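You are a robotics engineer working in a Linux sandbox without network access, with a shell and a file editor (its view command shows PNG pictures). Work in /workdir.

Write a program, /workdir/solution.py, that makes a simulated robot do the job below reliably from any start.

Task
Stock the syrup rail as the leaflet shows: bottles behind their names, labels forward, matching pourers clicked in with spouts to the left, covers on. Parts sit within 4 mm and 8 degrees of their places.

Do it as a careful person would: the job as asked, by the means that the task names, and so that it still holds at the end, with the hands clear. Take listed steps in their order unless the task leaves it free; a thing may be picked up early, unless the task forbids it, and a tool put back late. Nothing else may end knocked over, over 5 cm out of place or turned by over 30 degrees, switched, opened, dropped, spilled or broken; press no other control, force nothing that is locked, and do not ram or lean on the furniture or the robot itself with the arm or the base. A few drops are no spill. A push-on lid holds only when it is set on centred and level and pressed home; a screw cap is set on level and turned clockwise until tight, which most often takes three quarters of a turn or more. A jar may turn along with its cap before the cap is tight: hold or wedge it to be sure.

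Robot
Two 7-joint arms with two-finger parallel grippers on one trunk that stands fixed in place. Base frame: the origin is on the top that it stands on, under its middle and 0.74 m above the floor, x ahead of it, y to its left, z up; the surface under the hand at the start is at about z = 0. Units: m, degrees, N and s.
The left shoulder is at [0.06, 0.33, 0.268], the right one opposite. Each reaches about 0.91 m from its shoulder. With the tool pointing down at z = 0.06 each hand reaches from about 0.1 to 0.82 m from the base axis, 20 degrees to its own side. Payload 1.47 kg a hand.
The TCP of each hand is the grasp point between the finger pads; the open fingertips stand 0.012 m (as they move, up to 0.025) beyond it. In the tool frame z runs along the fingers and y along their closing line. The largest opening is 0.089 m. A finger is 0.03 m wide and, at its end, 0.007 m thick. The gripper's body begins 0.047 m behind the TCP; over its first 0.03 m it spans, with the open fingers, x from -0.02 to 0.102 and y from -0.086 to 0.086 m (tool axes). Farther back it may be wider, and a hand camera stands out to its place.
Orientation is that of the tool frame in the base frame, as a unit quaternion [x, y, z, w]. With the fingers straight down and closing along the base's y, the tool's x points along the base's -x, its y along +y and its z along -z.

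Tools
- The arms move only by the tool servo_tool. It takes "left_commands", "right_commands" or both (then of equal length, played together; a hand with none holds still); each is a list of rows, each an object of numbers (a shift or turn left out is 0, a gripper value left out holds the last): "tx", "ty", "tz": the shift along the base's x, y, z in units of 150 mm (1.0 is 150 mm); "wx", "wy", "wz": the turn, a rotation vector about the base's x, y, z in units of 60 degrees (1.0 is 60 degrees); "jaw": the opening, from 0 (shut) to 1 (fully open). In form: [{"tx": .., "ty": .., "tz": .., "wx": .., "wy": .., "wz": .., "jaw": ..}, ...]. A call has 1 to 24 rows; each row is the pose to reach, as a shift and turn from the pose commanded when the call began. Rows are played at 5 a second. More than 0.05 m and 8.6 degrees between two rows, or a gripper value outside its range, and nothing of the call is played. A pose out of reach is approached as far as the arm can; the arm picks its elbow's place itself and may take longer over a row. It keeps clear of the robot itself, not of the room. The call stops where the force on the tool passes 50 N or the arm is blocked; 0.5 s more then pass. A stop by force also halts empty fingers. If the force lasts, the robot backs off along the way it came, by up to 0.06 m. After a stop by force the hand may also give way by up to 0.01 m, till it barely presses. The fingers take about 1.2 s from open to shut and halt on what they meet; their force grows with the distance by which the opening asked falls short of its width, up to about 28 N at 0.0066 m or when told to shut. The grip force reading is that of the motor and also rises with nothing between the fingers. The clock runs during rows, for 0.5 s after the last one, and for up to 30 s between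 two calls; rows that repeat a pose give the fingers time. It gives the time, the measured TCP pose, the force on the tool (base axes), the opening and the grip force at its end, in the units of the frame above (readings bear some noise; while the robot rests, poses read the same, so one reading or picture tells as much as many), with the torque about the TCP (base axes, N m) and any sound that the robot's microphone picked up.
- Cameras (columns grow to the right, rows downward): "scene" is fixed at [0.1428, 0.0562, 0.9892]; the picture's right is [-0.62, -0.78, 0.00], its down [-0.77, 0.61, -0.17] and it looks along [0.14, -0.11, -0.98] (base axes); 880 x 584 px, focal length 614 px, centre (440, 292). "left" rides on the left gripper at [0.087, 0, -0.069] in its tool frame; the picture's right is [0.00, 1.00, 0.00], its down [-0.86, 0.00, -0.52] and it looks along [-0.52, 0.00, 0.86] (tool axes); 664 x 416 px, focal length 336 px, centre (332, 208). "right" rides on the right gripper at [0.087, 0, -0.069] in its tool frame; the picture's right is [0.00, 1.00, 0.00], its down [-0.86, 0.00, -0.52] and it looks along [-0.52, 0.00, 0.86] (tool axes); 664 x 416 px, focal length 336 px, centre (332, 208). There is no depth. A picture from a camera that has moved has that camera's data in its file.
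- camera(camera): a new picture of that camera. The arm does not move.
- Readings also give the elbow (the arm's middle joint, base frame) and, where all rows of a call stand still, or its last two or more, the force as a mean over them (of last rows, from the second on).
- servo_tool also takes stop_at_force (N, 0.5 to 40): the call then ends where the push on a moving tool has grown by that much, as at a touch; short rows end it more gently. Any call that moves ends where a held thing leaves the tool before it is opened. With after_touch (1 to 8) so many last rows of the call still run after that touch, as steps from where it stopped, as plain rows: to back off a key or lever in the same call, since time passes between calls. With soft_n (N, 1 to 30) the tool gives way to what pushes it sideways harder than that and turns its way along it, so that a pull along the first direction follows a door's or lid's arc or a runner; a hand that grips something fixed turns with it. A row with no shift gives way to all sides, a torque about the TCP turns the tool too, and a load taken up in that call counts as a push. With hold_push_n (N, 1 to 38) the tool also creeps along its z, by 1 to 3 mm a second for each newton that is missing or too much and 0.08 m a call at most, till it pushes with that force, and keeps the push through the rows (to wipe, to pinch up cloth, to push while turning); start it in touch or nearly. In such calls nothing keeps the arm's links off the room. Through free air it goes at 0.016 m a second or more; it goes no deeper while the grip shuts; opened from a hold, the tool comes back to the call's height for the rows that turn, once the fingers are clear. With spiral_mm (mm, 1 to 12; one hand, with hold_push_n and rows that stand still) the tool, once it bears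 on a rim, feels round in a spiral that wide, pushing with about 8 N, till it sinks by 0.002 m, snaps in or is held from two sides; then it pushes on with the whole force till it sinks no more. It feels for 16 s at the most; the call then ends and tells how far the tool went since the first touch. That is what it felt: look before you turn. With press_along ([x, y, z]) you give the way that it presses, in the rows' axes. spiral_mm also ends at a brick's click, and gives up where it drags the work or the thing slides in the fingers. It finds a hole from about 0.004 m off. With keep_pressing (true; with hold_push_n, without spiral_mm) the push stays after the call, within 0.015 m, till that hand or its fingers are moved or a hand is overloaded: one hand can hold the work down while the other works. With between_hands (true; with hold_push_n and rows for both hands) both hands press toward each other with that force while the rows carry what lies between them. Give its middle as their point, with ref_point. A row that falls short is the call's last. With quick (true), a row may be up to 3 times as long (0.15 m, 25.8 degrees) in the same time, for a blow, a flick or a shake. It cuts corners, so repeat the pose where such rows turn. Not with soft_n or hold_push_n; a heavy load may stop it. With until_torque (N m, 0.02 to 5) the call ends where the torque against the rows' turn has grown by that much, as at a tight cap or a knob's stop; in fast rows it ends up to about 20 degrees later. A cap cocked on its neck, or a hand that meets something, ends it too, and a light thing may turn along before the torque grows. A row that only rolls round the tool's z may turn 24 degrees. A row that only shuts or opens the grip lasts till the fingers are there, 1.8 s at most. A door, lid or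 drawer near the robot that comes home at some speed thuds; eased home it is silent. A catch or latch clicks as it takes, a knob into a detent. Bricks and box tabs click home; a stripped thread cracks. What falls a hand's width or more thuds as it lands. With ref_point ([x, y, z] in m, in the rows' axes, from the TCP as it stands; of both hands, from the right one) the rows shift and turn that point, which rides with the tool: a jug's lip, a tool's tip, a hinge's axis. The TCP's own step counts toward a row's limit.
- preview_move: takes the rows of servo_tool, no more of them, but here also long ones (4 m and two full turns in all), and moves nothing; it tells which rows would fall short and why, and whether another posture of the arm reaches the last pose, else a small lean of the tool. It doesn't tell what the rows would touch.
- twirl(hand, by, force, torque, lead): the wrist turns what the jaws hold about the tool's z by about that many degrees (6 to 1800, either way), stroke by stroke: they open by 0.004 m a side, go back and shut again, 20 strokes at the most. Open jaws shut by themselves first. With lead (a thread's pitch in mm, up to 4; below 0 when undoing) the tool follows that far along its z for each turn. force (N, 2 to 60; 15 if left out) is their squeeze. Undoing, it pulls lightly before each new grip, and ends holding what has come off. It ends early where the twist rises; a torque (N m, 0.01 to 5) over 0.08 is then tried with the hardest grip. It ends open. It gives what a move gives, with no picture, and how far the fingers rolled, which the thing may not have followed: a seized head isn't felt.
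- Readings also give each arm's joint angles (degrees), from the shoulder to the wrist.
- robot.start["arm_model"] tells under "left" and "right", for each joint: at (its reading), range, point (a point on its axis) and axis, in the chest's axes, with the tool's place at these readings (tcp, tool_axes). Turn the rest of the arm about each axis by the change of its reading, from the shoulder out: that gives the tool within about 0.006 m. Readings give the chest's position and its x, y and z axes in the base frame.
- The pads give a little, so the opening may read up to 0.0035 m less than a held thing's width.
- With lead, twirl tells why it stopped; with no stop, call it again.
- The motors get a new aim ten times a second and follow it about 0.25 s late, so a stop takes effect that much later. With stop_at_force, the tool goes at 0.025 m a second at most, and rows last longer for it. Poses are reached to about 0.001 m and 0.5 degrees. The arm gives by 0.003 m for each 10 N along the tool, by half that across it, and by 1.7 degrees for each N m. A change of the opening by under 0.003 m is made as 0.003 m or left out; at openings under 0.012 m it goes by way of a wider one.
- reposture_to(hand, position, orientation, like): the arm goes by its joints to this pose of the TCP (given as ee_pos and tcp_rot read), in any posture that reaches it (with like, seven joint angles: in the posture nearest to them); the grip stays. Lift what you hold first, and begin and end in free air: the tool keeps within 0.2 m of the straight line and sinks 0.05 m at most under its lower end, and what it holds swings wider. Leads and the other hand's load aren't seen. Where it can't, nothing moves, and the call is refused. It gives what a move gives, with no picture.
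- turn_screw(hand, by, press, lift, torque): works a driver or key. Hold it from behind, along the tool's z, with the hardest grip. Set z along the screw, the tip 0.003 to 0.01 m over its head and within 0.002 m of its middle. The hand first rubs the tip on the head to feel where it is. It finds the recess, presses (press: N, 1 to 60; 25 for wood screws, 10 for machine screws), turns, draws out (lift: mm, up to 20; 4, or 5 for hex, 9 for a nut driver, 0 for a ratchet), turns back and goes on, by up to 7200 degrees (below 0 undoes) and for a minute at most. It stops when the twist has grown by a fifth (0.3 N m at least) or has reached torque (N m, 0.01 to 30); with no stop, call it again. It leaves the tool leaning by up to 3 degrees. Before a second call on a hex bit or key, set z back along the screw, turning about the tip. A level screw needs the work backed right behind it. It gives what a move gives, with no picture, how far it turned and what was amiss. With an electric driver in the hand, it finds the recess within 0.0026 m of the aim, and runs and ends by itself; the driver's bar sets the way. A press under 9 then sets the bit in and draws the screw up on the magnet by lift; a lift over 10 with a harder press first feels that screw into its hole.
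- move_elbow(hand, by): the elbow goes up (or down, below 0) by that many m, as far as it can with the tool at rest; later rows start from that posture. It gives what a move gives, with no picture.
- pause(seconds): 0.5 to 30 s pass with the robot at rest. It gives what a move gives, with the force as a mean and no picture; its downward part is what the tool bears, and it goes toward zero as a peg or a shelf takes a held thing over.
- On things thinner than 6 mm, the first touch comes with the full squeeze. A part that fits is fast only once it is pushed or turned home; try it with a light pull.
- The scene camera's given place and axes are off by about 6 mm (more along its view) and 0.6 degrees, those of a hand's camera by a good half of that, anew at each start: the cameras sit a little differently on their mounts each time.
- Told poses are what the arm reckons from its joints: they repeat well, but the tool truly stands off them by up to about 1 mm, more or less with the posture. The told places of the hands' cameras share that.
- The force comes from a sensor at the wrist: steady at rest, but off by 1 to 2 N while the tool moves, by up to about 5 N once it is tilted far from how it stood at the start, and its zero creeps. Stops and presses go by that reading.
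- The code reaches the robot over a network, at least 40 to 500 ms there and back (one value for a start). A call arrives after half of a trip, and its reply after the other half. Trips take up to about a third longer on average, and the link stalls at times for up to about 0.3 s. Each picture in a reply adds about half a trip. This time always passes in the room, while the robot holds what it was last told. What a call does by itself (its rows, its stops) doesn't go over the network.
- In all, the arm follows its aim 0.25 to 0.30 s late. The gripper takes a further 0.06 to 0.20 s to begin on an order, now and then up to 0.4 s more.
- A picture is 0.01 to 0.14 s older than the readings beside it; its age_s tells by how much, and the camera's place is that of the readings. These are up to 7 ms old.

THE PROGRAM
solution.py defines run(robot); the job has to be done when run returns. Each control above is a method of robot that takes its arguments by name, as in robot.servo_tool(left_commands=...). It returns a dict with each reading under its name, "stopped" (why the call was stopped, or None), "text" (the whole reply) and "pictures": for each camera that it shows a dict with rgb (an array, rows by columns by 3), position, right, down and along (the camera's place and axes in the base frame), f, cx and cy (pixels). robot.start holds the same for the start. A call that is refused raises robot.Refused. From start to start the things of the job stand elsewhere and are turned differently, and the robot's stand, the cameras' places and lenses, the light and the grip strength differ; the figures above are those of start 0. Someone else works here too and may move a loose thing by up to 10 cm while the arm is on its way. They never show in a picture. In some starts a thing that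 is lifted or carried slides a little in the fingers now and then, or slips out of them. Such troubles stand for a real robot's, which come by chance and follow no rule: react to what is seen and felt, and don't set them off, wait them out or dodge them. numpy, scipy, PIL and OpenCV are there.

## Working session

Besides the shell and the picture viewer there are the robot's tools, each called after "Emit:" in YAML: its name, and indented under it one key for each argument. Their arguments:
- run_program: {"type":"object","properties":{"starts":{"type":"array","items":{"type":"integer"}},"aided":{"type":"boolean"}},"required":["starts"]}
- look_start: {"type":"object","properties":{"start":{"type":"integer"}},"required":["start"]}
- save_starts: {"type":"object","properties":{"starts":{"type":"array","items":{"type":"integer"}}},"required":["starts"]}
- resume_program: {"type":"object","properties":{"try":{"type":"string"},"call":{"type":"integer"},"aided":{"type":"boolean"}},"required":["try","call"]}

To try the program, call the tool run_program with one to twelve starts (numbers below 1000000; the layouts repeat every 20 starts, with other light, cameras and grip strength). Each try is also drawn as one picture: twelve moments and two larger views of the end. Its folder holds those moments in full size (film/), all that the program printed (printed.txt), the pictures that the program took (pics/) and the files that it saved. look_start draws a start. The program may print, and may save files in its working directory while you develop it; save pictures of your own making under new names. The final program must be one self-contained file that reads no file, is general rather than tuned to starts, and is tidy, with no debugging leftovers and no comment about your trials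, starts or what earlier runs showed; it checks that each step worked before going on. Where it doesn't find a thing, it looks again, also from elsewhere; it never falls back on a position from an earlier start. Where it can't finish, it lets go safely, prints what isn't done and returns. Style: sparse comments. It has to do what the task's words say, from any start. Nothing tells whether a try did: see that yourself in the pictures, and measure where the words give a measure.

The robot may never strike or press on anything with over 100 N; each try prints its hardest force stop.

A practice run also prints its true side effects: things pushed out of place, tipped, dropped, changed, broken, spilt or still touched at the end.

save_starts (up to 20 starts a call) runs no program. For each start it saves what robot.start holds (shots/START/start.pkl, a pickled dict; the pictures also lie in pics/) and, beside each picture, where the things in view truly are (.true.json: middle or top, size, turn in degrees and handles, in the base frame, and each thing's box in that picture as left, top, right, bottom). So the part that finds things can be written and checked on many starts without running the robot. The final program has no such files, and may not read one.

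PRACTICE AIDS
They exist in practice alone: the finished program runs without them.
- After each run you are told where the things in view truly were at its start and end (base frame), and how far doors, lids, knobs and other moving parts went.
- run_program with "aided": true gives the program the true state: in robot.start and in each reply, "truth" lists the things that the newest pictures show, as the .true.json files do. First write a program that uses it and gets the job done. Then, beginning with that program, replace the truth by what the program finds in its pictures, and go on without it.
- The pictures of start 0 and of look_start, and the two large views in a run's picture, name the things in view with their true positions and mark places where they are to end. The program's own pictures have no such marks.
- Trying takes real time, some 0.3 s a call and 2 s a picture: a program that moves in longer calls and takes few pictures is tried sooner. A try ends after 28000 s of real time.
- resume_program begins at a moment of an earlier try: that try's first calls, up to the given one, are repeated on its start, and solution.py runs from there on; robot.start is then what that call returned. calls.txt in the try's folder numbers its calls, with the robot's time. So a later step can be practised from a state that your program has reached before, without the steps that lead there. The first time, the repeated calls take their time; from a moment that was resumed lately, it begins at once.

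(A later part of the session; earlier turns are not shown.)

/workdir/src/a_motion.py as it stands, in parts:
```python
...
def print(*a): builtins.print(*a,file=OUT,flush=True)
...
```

Emit:
run_program:
  starts: [3020,3021,3022,3023,3024,3025,3026,3027,3028,3029,3030,3031]

```text
start 3020: the program ran to its end; ended at 716 s after 588 calls; force stops 0; side effects: none; picture: runs/060_start3020/film.png
truly, at the start (base frame, m): small honey bottle middle [0.253, -0.097, 0.08], turned -50.0 degrees; dust cover middle [0.31, -0.315, 0.039], turned -90.0 degrees; small grenadine bottle middle [0.261, -0.18, 0.08], turned -115.0 degrees; dust cover middle [0.322, -0.251, 0.039], turned -90.0 degrees; small mint bottle middle [0.261, 0.07, 0.08], turned -75.0 degrees; dust cover middle [0.369, -0.332, 0.039], turned -142.0 degrees; small violet bottle middle [0.251, -0.013, 0.08], turned -140.0 degrees; dust cover middle [0.392, -0.251, 0.039], turned -90.0 degrees; yellow pourer middle [0.374, 0.18, 0.051], turned -20.0 degrees; red pourer middle [0.316, 0.18, 0.051], turned 110.0 degrees; green pourer middle [0.432, 0.18, 0.051], turned -150.0 degrees; purple pourer middle [0.258, 0.18, 0.051], turned 40.0 degrees; syrup rail middle [0.4, -0.055, 0.037], turned -90.0 degrees; pourer block middle [0.345, 0.18, 0.023], turned -90.0 degrees; black prep board middle [0.355, -0.055, 0.006], turned -90.0 degrees; syrup leaflet middle [0.625, -0.055, 0.133], turned -90.0 degrees
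truly, at the end (base frame, m): small honey bottle middle [0.399, 0.049, 0.088], turned -92.0 degrees; dust cover middle [0.401, -0.16, 0.186], turned -76.0 degrees; small grenadine bottle middle [0.401, -0.021, 0.088], turned -90.0 degrees; small mint bottle middle [0.401, -0.091, 0.088], turned -90.0 degrees; dust cover middle [0.4, -0.091, 0.186], turned -128.0 degrees; small violet bottle middle [0.401, -0.16, 0.088], turned -90.0 degrees; green pourer middle [0.401, -0.091, 0.173], turned -90.0 degrees; purple pourer middle [0.401, -0.16, 0.173], turned -91.0 degrees; pourer block middle [0.345, 0.18, 0.023], turned -90.0 degrees

start 3021: the program ran to its end; ended at 960 s after 717 calls; force stops 0; side effects: none; picture: runs/060_start3021/film.png
truly, at the start (base frame, m): small honey bottle middle [0.253, -0.097, 0.08], turned -50.0 degrees; dust cover middle [0.303, -0.321, 0.039], turned -123.0 degrees; small grenadine bottle middle [0.261, -0.18, 0.08], turned -115.0 degrees; dust cover middle [0.322, -0.251, 0.039], turned -90.0 degrees; small mint bottle middle [0.261, 0.07, 0.08], turned -75.0 degrees; dust cover middle [0.38, -0.315, 0.039], turned -90.0 degrees; small violet bottle middle [0.251, -0.013, 0.08], turned -140.0 degrees; dust cover middle [0.392, -0.251, 0.039], turned -90.0 degrees; yellow pourer middle [0.374, 0.18, 0.051], turned -20.0 degrees; red pourer middle [0.316, 0.18, 0.051], turned 110.0 degrees; green pourer middle [0.432, 0.18, 0.051], turned -150.0 degrees; purple pourer middle [0.258, 0.18, 0.051], turned 40.0 degrees; syrup rail middle [0.4, -0.055, 0.037], turned -90.0 degrees; pourer block middle [0.345, 0.18, 0.023], turned -90.0 degrees; black prep board middle [0.355, -0.055, 0.006],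 turned -90.0 degrees; syrup leaflet middle [0.625, -0.055, 0.133], turned -90.0 degrees
truly, at the end (base frame, m): small honey bottle middle [0.401, 0.05, 0.088], turned -89.0 degrees; dust cover middle [0.401, -0.021, 0.186], turned -100.0 degrees; small grenadine bottle middle [0.401, -0.021, 0.088], turned -90.0 degrees; dust cover middle [0.399, -0.159, 0.186], turned -69.0 degrees; small mint bottle middle [0.399, -0.089, 0.088], turned -91.0 degrees; dust cover middle [0.399, -0.089, 0.186], turned -78.0 degrees; small violet bottle middle [0.399, -0.159, 0.088], turned -92.0 degrees; dust cover middle [0.401, 0.05, 0.186], turned -56.0 degrees; yellow pourer middle [0.401, 0.05, 0.173], turned -88.0 degrees; red pourer middle [0.401, -0.021, 0.173], turned -88.0 degrees; green pourer middle [0.399, -0.089, 0.173], turned -93.0 degrees; purple pourer middle [0.399, -0.159, 0.173], turned -86.0 degrees; pourer block middle [0.345, 0.18, 0.023], turned -90.0 degrees

start 3022: the program ran to its end; ended at 1015 s after 633 calls; force stops 0; side effects: none; picture: runs/060_start3022/film.png
truly, at the start (base frame, m): small honey bottle middle [0.217, -0.158, 0.08], turned -123.0 degrees; dust cover middle [0.259, -0.381, 0.039], turned -52.0 degrees; small grenadine bottle middle [0.224, -0.234, 0.08], turned -99.0 degrees; dust cover middle [0.272, -0.301, 0.039], turned -90.0 degrees; small mint bottle middle [0.231, 0.023, 0.08], turned 43.0 degrees; dust cover middle [0.322, -0.382, 0.039], turned -57.0 degrees; small violet bottle middle [0.201, -0.063, 0.08], turned -140.0 degrees; dust cover middle [0.342, -0.301, 0.039], turned -90.0 degrees; yellow pourer middle [0.324, 0.13, 0.051], turned -20.0 degrees; red pourer middle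 [0.266, 0.13, 0.051], turned 110.0 degrees; green pourer middle [0.382, 0.13, 0.051], turned -150.0 degrees; purple pourer middle [0.208, 0.13, 0.051], turned 40.0 degrees; syrup leaflet middle [0.575, -0.105, 0.133], turned -90.0 degrees; syrup rail middle [0.35, -0.105, 0.037], turned -90.0 degrees; pourer block middle [0.295, 0.13, 0.023], turned -90.0 degrees; black prep board middle [0.305, -0.105, 0.006], turned -90.0 degrees
truly, at the end (base frame, m): small honey bottle middle [0.351, -0.001, 0.088], turned -90.0 degrees; dust cover middle [0.349, -0.139, 0.186], turned -35.0 degrees; small grenadine bottle middle [0.35, -0.071, 0.088], turned -91.0 degrees; dust cover middle [0.35, -0.071, 0.186], turned -72.0 degrees; small mint bottle middle [0.349, -0.14, 0.088], turned -88.0 degrees; dust cover middle [0.35, -0.209, 0.186], turned -49.0 degrees; small violet bottle middle [0.35, -0.21, 0.088], turned -91.0 degrees; dust cover middle [0.351, 0.0, 0.186], turned -73.0 degrees; yellow pourer middle [0.351, -0.001, 0.173], turned -90.0 degrees; red pourer middle [0.35, -0.071, 0.173], turned -91.0 degrees; green pourer middle [0.349, -0.14, 0.173], turned -87.0 degrees; purple pourer middle [0.35, -0.21, 0.173], turned -88.0 degrees; pourer block middle [0.295, 0.13, 0.023], turned -90.0 degrees

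start 3023: the program ran to its end; ended at 889 s after 586 calls; force stops 0; side effects: none; picture: runs/060_start3023/film.png
truly, at the start (base frame, m): small honey bottle middle [0.203, -0.147, 0.08], turned -50.0 degrees; dust cover middle [0.26, -0.365, 0.039], turned -90.0 degrees; small grenadine bottle middle [0.194, -0.232, 0.08], turned -139.0 degrees; dust cover middle [0.272, -0.301, 0.039], turned -90.0 degrees; small mint bottle middle [0.2, 0.04, 0.08], turned 14.0 degrees; dust cover middle [0.33, -0.365, 0.039], turned -90.0 degrees; small violet bottle middle [0.201, -0.063, 0.08], turned -140.0 degrees; dust cover middle [0.327, -0.293, 0.039], turned 36.0 degrees; yellow pourer middle [0.324, 0.13, 0.051], turned -20.0 degrees; red pourer middle [0.266, 0.13, 0.051], turned 110.0 degrees; green pourer middle [0.382, 0.13, 0.051], turned -150.0 degrees; purple pourer middle [0.208, 0.13, 0.051], turned 40.0 degrees; syrup leaflet middle [0.575, -0.105, 0.133], turned -90.0 degrees; syrup rail middle [0.35, -0.105, 0.037], turned -90.0 degrees; black prep board middle [0.305, -0.105, 0.006], turned -90.0 degrees; pourer block middle [0.295, 0.13, 0.023], turned -90.0 degrees
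truly, at the end (base frame, m): small honey bottle middle [0.351, -0.001, 0.088], turned -90.0 degrees; dust cover middle [0.351, -0.211, 0.186], turned -77.0 degrees; small grenadine bottle middle [0.351, -0.071, 0.088], turned -91.0 degrees; dust cover middle [0.351, -0.14, 0.186], turned -77.0 degrees; small mint bottle middle [0.351, -0.14, 0.088], turned -90.0 degrees; dust cover middle [0.351, -0.071, 0.186], turned -76.0 degrees; small violet bottle middle [0.35, -0.21, 0.088], turned -89.0 degrees; dust cover middle [0.351, -0.001, 0.186], turned 54.0 degrees; yellow pourer middle [0.351, -0.001, 0.173], turned -89.0 degrees; red pourer middle [0.351, -0.071, 0.173], turned -90.0 degrees; green pourer middle [0.351, -0.14, 0.173], turned -89.0 degrees; purple pourer middle [0.35, -0.21, 0.173], turned -89.0 degrees; pourer block middle [0.295, 0.13, 0.023], turned -90.0 degrees

start 3024: the program ran to its end; ended at 890 s after 576 calls; force stops 0; side effects: none; picture: runs/060_start3024/film.png
truly, at the start (base frame, m): small honey bottle middle [0.253, -0.147, 0.08], turned -50.0 degrees; dust cover middle [0.31, -0.365, 0.039], turned -90.0 degrees; small grenadine bottle middle [0.261, -0.23, 0.08], turned -115.0 degrees; dust cover middle [0.322, -0.301, 0.039], turned -90.0 degrees; small mint bottle middle [0.261, 0.02, 0.08], turned -75.0 degrees; dust cover middle [0.38, -0.365, 0.039], turned -90.0 degrees; small violet bottle middle [0.251, -0.063, 0.08], turned -140.0 degrees; dust cover middle [0.392, -0.301, 0.039], turned -90.0 degrees; yellow pourer middle [0.374, 0.13, 0.051], turned -20.0 degrees; red pourer middle [0.316, 0.13, 0.051], turned 110.0 degrees; green pourer middle [0.432, 0.13, 0.051], turned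 -150.0 degrees; purple pourer middle [0.258, 0.13, 0.051], turned 40.0 degrees; syrup leaflet middle [0.625, -0.105, 0.133], turned -90.0 degrees; syrup rail middle [0.4, -0.105, 0.037], turned -90.0 degrees; pourer block middle [0.345, 0.13, 0.023], turned -90.0 degrees; black prep board middle [0.355, -0.105, 0.006], turned -90.0 degrees
truly, at the end (base frame, m): small honey bottle middle [0.4, 0.0, 0.088], turned -89.0 degrees; dust cover middle [0.4, -0.21, 0.186], turned -77.0 degrees; small grenadine bottle middle [0.401, -0.07, 0.088], turned -90.0 degrees; dust cover middle [0.4, -0.07, 0.186], turned -72.0 degrees; small mint bottle middle [0.401, -0.139, 0.088], turned -90.0 degrees; dust cover middle [0.401, -0.139, 0.186], turned -85.0 degrees; small violet bottle middle [0.4, -0.21, 0.088], turned -89.0 degrees; dust cover middle [0.399, 0.0, 0.186], turned -73.0 degrees; yellow pourer middle [0.4, 0.0, 0.173], turned -88.0 degrees; red pourer middle [0.401, -0.07, 0.173], turned -91.0 degrees; green pourer middle [0.401, -0.139, 0.173], turned -91.0 degrees; purple pourer middle [0.4, -0.21, 0.173], turned -90.0 degrees; pourer block middle [0.345, 0.13, 0.023], turned -90.0 degrees

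start 3025: the program ran to its end; ended at 801 s after 647 calls; force stops 0; side effects: none; picture: runs/060_start3025/film.png
truly, at the start (base frame, m): small honey bottle middle [0.203, -0.147, 0.08], turned -50.0 degrees; dust cover middle [0.26, -0.365, 0.039], turned -90.0 degrees; small grenadine bottle middle [0.211, -0.23, 0.08], turned -115.0 degrees; dust cover middle [0.285, -0.304, 0.039], turned 164.0 degrees; small mint bottle middle [0.211, 0.02, 0.08], turned -75.0 degrees; dust cover middle [0.33, -0.365, 0.039], turned -90.0 degrees; small violet bottle middle [0.201, -0.063, 0.08], turned -140.0 degrees; dust cover middle [0.356, -0.305, 0.039], turned 120.0 degrees; yellow pourer middle [0.324, 0.13, 0.051], turned -20.0 degrees; red pourer middle [0.266, 0.13, 0.051], turned 110.0 degrees; green pourer middle [0.382, 0.13, 0.051], turned -150.0 degrees; purple pourer middle [0.208, 0.13, 0.051], turned 40.0 degrees; pourer block middle [0.295, 0.13, 0.023], turned -90.0 degrees; syrup rail middle [0.35, -0.105, 0.037], turned -90.0 degrees; black prep board middle [0.305, -0.105, 0.006], turned -90.0 degrees; syrup leaflet middle [0.575, -0.105, 0.133], turned -90.0 degrees
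truly, at the end (base frame, m): small honey bottle middle [0.349, -0.001, 0.088], turned -90.0 degrees; dust cover middle [0.349, -0.211, 0.186], turned -77.0 degrees; small grenadine bottle middle [0.349, -0.071, 0.088], turned -90.0 degrees; dust cover middle [0.348, -0.07, 0.186], turned -180.0 degrees; small mint bottle middle [0.351, -0.141, 0.088], turned -91.0 degrees; dust cover middle [0.35, -0.14, 0.186], turned -80.0 degrees; small violet bottle middle [0.349, -0.211, 0.088], turned -92.0 degrees; dust cover middle [0.349, -0.001, 0.186], turned 136.0 degrees; yellow pourer middle [0.349, -0.001, 0.173], turned -89.0 degrees; red pourer middle [0.349, -0.071, 0.173], turned -88.0 degrees; green pourer middle [0.351, -0.141, 0.173], turned -91.0 degrees; purple pourer middle [0.349, -0.211, 0.173], turned -88.0 degrees; pourer block middle [0.295, 0.13, 0.023], turned -90.0 degrees

start 3026: the program ran to its end; ended at 768 s after 572 calls; force stops 0; side effects: none; picture: runs/060_start3026/film.png
truly, at the start (base frame, m): small mint bottle middle [0.211, 0.02, 0.08], turned -75.0 degrees; dust cover middle [0.33, -0.365, 0.039], turned -90.0 degrees; small violet bottle middle [0.201, -0.063, 0.08], turned -140.0 degrees; dust cover middle [0.342, -0.301, 0.039], turned -90.0 degrees; yellow pourer middle [0.324, 0.13, 0.051], turned -20.0 degrees; red pourer middle [0.266, 0.13, 0.051], turned 110.0 degrees; green pourer middle [0.382, 0.13, 0.051], turned -150.0 degrees; purple pourer middle [0.208, 0.13, 0.051], turned 40.0 degrees; syrup leaflet middle [0.575, -0.105, 0.133], turned -90.0 degrees; syrup rail middle [0.35, -0.105, 0.037], turned -90.0 degrees; black prep board middle [0.305, -0.105, 0.006], turned -90.0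 degrees; pourer block middle [0.295, 0.13, 0.023], turned -90.0 degrees
truly, at the end (base frame, m): small honey bottle middle [0.351, -0.001, 0.088], turned -90.0 degrees; dust cover middle [0.349, -0.209, 0.186], turned -77.0 degrees; small grenadine bottle middle [0.35, -0.071, 0.088], turned -92.0 degrees; dust cover middle [0.35, -0.139, 0.186], turned -77.0 degrees; small mint bottle middle [0.351, -0.14, 0.088], turned -90.0 degrees; dust cover middle [0.35, -0.071, 0.186], turned -76.0 degrees; small violet bottle middle [0.349, -0.21, 0.088], turned -90.0 degrees; dust cover middle [0.352, -0.001, 0.186], turned -73.0 degrees; yellow pourer middle [0.351, -0.001, 0.173], turned -89.0 degrees; red pourer middle [0.35, -0.071, 0.173], turned -92.0 degrees; green pourer middle [0.351, -0.14, 0.173], turned -89.0 degrees; purple pourer middle [0.349, -0.21, 0.173], turned -89.0 degrees; pourer block middle [0.295, 0.13, 0.023], turned -90.0 degrees

start 3027: the program ran to its end; ended at 910 s after 626 calls; force stops 0; side effects: none; picture: runs/060_start3027/film.png
truly, at the start (base frame, m): small honey bottle middle [0.203, -0.147, 0.08], turned -50.0 degrees; dust cover middle [0.269, -0.376, 0.039], turned -31.0 degrees; small grenadine bottle middle [0.211, -0.23, 0.08], turned -115.0 degrees; dust cover middle [0.272, -0.301, 0.039], turned -90.0 degrees; small mint bottle middle [0.211, 0.02, 0.08], turned -75.0 degrees; dust cover middle [0.33, -0.365, 0.039], turned -90.0 degrees; small violet bottle middle [0.201, -0.063, 0.08], turned -140.0 degrees; dust cover middle [0.342, -0.301, 0.039], turned -90.0 degrees; yellow pourer middle [0.324, 0.13, 0.051], turned -20.0 degrees; red pourer middle [0.266, 0.13, 0.051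], turned 110.0 degrees; green pourer middle [0.382, 0.13, 0.051], turned -150.0 degrees; purple pourer middle [0.208, 0.13, 0.051], turned 40.0 degrees; pourer block middle [0.295, 0.13, 0.023], turned -90.0 degrees; syrup rail middle [0.35, -0.105, 0.037], turned -90.0 degrees; syrup leaflet middle [0.575, -0.105, 0.133], turned -90.0 degrees; black prep board middle [0.305, -0.105, 0.006], turned -90.0 degrees
truly, at the end (base frame, m): small honey bottle middle [0.351, -0.001, 0.088], turned -90.0 degrees; dust cover middle [0.351, -0.211, 0.186], turned -19.0 degrees; small grenadine bottle middle [0.35, -0.071, 0.088], turned -91.0 degrees; dust cover middle [0.35, -0.141, 0.186], turned -76.0 degrees; small mint bottle middle [0.351, -0.141, 0.088], turned -90.0 degrees; dust cover middle [0.35, -0.071, 0.186], turned -69.0 degrees; small violet bottle middle [0.351, -0.211, 0.088], turned -91.0 degrees; dust cover middle [0.351, -0.001, 0.186], turned -87.0 degrees; yellow pourer middle [0.351, -0.001, 0.173], turned -87.0 degrees; red pourer middle [0.35, -0.071, 0.173], turned -92.0 degrees; green pourer middle [0.351, -0.141, 0.173], turned -90.0 degrees; purple pourer middle [0.351, -0.211, 0.173], turned -89.0 degrees; pourer block middle [0.295, 0.13, 0.023], turned -90.0 degrees

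start 3028: the program ran to its end; ended at 833 s after 607 calls; force stops 0; side effects: none; picture: runs/060_start3028/film.png
truly, at the start (base frame, m): small honey bottle middle [0.203, -0.147, 0.08], turned -50.0 degrees; dust cover middle [0.26, -0.365, 0.039], turned -90.0 degrees; small grenadine bottle middle [0.192, -0.235, 0.08], turned 142.0 degrees; dust cover middle [0.272, -0.301, 0.039], turned -90.0 degrees; small mint bottle middle [0.211, 0.02, 0.08], turned -75.0 degrees; dust cover middle [0.33, -0.365, 0.039], turned -90.0 degrees; small violet bottle middle [0.201, -0.063, 0.08], turned -140.0 degrees; dust cover middle [0.356, -0.305, 0.039], turned 163.0 degrees; yellow pourer middle [0.324, 0.13, 0.051], turned -20.0 degrees; red pourer middle [0.266, 0.13, 0.051], turned 110.0 degrees; green pourer middle [0.382, 0.13, 0.051], turned -150.0 degrees; purple pourer middle [0.208, 0.13, 0.051], turned 40.0 degrees; syrup leaflet middle [0.575, -0.105, 0.133], turned -90.0 degrees; syrup rail middle [0.35, -0.105, 0.037], turned -90.0 degrees; black prep board middle [0.305, -0.105, 0.006], turned -90.0 degrees; pourer block middle [0.295, 0.13, 0.023], turned -90.0 degrees
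truly, at the end (base frame, m): small honey bottle middle [0.351, -0.001, 0.088], turned -91.0 degrees; dust cover middle [0.351, -0.21, 0.186], turned -78.0 degrees; small grenadine bottle middle [0.35, -0.071, 0.088], turned -90.0 degrees; dust cover middle [0.35, -0.071, 0.186], turned -73.0 degrees; small mint bottle middle [0.351, -0.14, 0.088], turned -91.0 degrees; dust cover middle [0.351, -0.14, 0.186], turned -80.0 degrees; small violet bottle middle [0.351, -0.211, 0.088], turned -91.0 degrees; dust cover middle [0.351, -0.001, 0.186], turned 179.0 degrees; yellow pourer middle [0.351, -0.001, 0.173], turned -89.0 degrees; red pourer middle [0.35, -0.071, 0.173], turned -91.0 degrees; green pourer middle [0.351, -0.14, 0.173], turned -92.0 degrees; purple pourer middle [0.351, -0.211, 0.173], turned -93.0 degrees; pourer block middle [0.295, 0.13, 0.023], turned -90.0 degrees

start 3029: the program ran to its end; ended at 987 s after 598 calls; force stops 0; side effects: none; picture: runs/060_start3029/film.png
truly, at the start (base frame, m): small honey bottle middle [0.203, -0.147, 0.08], turned -50.0 degrees; dust cover middle [0.26, -0.365, 0.039], turned -90.0 degrees; small grenadine bottle middle [0.222, -0.233, 0.08], turned -177.0 degrees; dust cover middle [0.272, -0.301, 0.039], turned -90.0 degrees; small mint bottle middle [0.211, 0.02, 0.08], turned -75.0 degrees; dust cover middle [0.33, -0.365, 0.039], turned -90.0 degrees; small violet bottle middle [0.201, -0.063, 0.08], turned -140.0 degrees; dust cover middle [0.342, -0.301, 0.039], turned -90.0 degrees; yellow pourer middle [0.324, 0.13, 0.051], turned -20.0 degrees; red pourer middle [0.266, 0.13, 0.051], turned 110.0 degrees; green pourer middle [0.382, 0.13, 0.051], turned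 -150.0 degrees; purple pourer middle [0.208, 0.13, 0.051], turned 40.0 degrees; syrup rail middle [0.35, -0.105, 0.037], turned -90.0 degrees; syrup leaflet middle [0.575, -0.105, 0.133], turned -90.0 degrees; pourer block middle [0.295, 0.13, 0.023], turned -90.0 degrees; black prep board middle [0.305, -0.105, 0.006], turned -90.0 degrees
truly, at the end (base frame, m): small honey bottle middle [0.35, -0.001, 0.088], turned -90.0 degrees; dust cover middle [0.35, -0.209, 0.186], turned -78.0 degrees; small grenadine bottle middle [0.351, -0.071, 0.088], turned -92.0 degrees; dust cover middle [0.35, -0.141, 0.186], turned -74.0 degrees; small mint bottle middle [0.35, -0.141, 0.088], turned -91.0 degrees; dust cover middle [0.35, -0.071, 0.186], turned -76.0 degrees; small violet bottle middle [0.35, -0.21, 0.088], turned -90.0 degrees; dust cover middle [0.351, -0.001, 0.186], turned -73.0 degrees; yellow pourer middle [0.35, -0.001, 0.173], turned -90.0 degrees; red pourer middle [0.351, -0.071, 0.173], turned -90.0 degrees; green pourer middle [0.35, -0.141, 0.173], turned -90.0 degrees; purple pourer middle [0.35, -0.21, 0.173], turned -88.0 degrees; pourer block middle [0.295, 0.13, 0.023], turned -90.0 degrees

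start 3030: the program ran to its end; ended at 869 s after 555 calls; force stops 0; side effects: none; picture: runs/060_start3030/film.png
truly, at the start (base frame, m): small honey bottle middle [0.203, -0.147, 0.08], turned -50.0 degrees; dust cover middle [0.274, -0.373, 0.039], turned 139.0 degrees; small grenadine bottle middle [0.211, -0.23, 0.08], turned -115.0 degrees; dust cover middle [0.289, -0.301, 0.039], turned 165.0 degrees; small mint bottle middle [0.211, 0.02, 0.08], turned -75.0 degrees; dust cover middle [0.33, -0.365, 0.039], turned -90.0 degrees; small violet bottle middle [0.201, -0.063, 0.08], turned -140.0 degrees; dust cover middle [0.342, -0.301, 0.039], turned -90.0 degrees; yellow pourer middle [0.324, 0.13, 0.051], turned -20.0 degrees; red pourer middle [0.266, 0.13, 0.051], turned 110.0 degrees; green pourer middle [0.382, 0.13, 0.051], turned -150.0 degrees; purple pourer middle [0.208, 0.13, 0.051], turned 40.0 degrees; syrup leaflet middle [0.575, -0.105, 0.133], turned -90.0 degrees; syrup rail middle [0.35, -0.105, 0.037], turned -90.0 degrees; black prep board middle [0.305, -0.105, 0.006], turned -90.0 degrees; pourer block middle [0.295, 0.13, 0.023], turned -90.0 degrees
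truly, at the end (base frame, m): small honey bottle middle [0.35, -0.001, 0.088], turned -90.0 degrees; dust cover middle [0.35, -0.21, 0.186], turned 150.0 degrees; small grenadine bottle middle [0.35, -0.071, 0.088], turned -91.0 degrees; dust cover middle [0.35, -0.071, 0.186], turned -180.0 degrees; small mint bottle middle [0.349, -0.14, 0.088], turned -91.0 degrees; dust cover middle [0.349, -0.14, 0.186], turned -60.0 degrees; small violet bottle middle [0.35, -0.21, 0.088], turned -90.0 degrees; dust cover middle [0.35, -0.001, 0.186], turned -72.0 degrees; yellow pourer middle [0.35, -0.001, 0.173], turned -89.0 degrees; red pourer middle [0.35, -0.071, 0.173], turned -91.0 degrees; green pourer middle [0.349, -0.14, 0.173], turned -89.0 degrees; purple pourer middle [0.35, -0.21, 0.173], turned -90.0 degrees; pourer block middle [0.295, 0.13, 0.023], turned -90.0 degrees

start 3031: the program ran to its end; ended at 866 s after 578 calls; force stops 0; side effects: none; picture: runs/060_start3031/film.png
truly, at the start (base frame, m): small honey bottle middle [0.203, -0.147, 0.08], turned -50.0 degrees; dust cover middle [0.271, -0.375, 0.039], turned -179.0 degrees; small grenadine bottle middle [0.211, -0.23, 0.08], turned -115.0 degrees; dust cover middle [0.255, -0.315, 0.039], turned -25.0 degrees; small mint bottle middle [0.211, 0.02, 0.08], turned -75.0 degrees; dust cover middle [0.33, -0.365, 0.039], turned -90.0 degrees; small violet bottle middle [0.201, -0.063, 0.08], turned -140.0 degrees; dust cover middle [0.342, -0.301, 0.039], turned -90.0 degrees; yellow pourer middle [0.324, 0.13, 0.051], turned -20.0 degrees; red pourer middle [0.266, 0.13, 0.051], turned 110.0 degrees; green pourer middle [0.382, 0.13, 0.051], turned -150.0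 degrees; purple pourer middle [0.208, 0.13, 0.051], turned 40.0 degrees; syrup leaflet middle [0.575, -0.105, 0.133], turned -90.0 degrees; syrup rail middle [0.35, -0.105, 0.037], turned -90.0 degrees; black prep board middle [0.305, -0.105, 0.006], turned -90.0 degrees; pourer block middle [0.295, 0.13, 0.023], turned -90.0 degrees
truly, at the end (base frame, m): small honey bottle middle [0.349, 0.0, 0.088], turned -90.0 degrees; dust cover middle [0.349, -0.21, 0.186], turned -167.0 degrees; small grenadine bottle middle [0.35, -0.071, 0.088], turned -90.0 degrees; dust cover middle [0.349, -0.139, 0.186], turned -10.0 degrees; small mint bottle middle [0.349, -0.14, 0.088], turned -91.0 degrees; dust cover middle [0.35, -0.071, 0.186], turned -61.0 degrees; small violet bottle middle [0.349, -0.21, 0.088], turned -91.0 degrees; dust cover middle [0.349, 0.0, 0.186], turned -73.0 degrees; yellow pourer middle [0.349, 0.0, 0.173], turned -90.0 degrees; red pourer middle [0.35, -0.071, 0.173], turned -88.0 degrees; green pourer middle [0.349, -0.14, 0.173], turned -88.0 degrees; purple pourer middle [0.349, -0.21, 0.173], turned -89.0 degrees; pourer block middle [0.295, 0.13, 0.023], turned -90.0 degrees
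```

```bash
cd /workdir; for d in runs/060_*; do echo "$d: $(cat $d/printed.txt 2>/dev/null | head -c 300)"; done; ls runs/060_start3020 runs/060_start3020/film; tail -5 runs/060_start3020/calls.txt | cut -c1-250
```

```text
runs/060_start3020: 
runs/060_start3021: 
runs/060_start3022: 
runs/060_start3023: 
runs/060_start3024: 
runs/060_start3025: 
runs/060_start3026: 
runs/060_start3027: 
runs/060_start3028: 
runs/060_start3029: 
runs/060_start3030: 
runs/060_start3031: 
runs/060_start3020:
calls.txt
film
film.png
pics
printed.txt
solution.py

runs/060_start3020/film:
00_0s.png
01_36s.png
02_60s.png
03_98s.png
04_126s.png
05_180s.png
06_229s.png
07_316s.png
08_391s.png
09_539s.png
10_630s.png
11_716s.png
584 709.3 s servo_tool
585 709.5 s preview_move
586 712.2 s servo_tool
587 712.3 s camera
588 716.0 s servo_tool
```

View /workdir/runs/060_start3020/film.png

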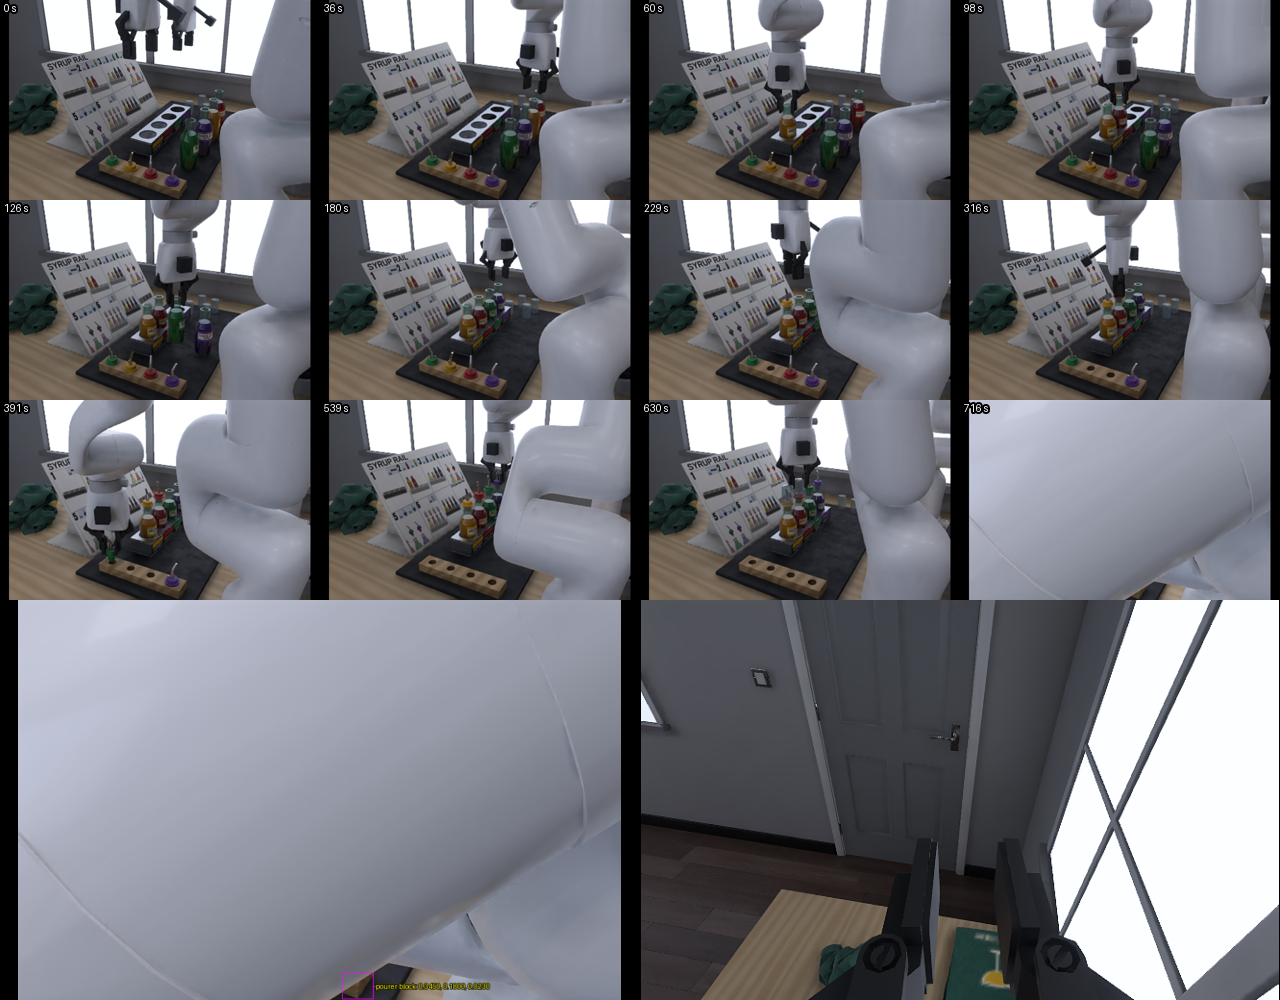

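```bash
cd /workdir && ls runs/060_start3020/pics | tail -30 | tr '\n' ' '; python3 - <<'E'
from PIL import Image
import glob
f=sorted(glob.glob('runs/060_start3020/pics/*left.png'))
pick=[f[-1],f[-7],f[-13],f[-19]]
print(pick)
im=Image.new('RGB',(1328,832))
for i,p in enumerate(pick): im.paste(Image.open(p).resize((664,416)),((i%2)*664,(i//2)*416))
im.save('v/chk3020.png')
E
```

```text
551_left.json 551_left.png 562_left.json 562_left.png 570_left.json 570_left.png 573_left.json 573_left.png 577_left.json 577_left.png 580_left.json 580_left.png 585_left.json 585_left.png 596_left.json 596_left.png 604_left.json 604_left.png 607_left.json 607_left.png 611_left.json 611_left.png 614_left.json 614_left.png 619_left.json 619_left.png 631_left.json 631_left.png 638_left.json 638_left.png ['runs/060_start3020/pics/638_left.png', 'runs/060_start3020/pics/604_left.png', 'runs/060_start3020/pics/570_left.png', 'runs/060_start3020/pics/536_left.png']
```

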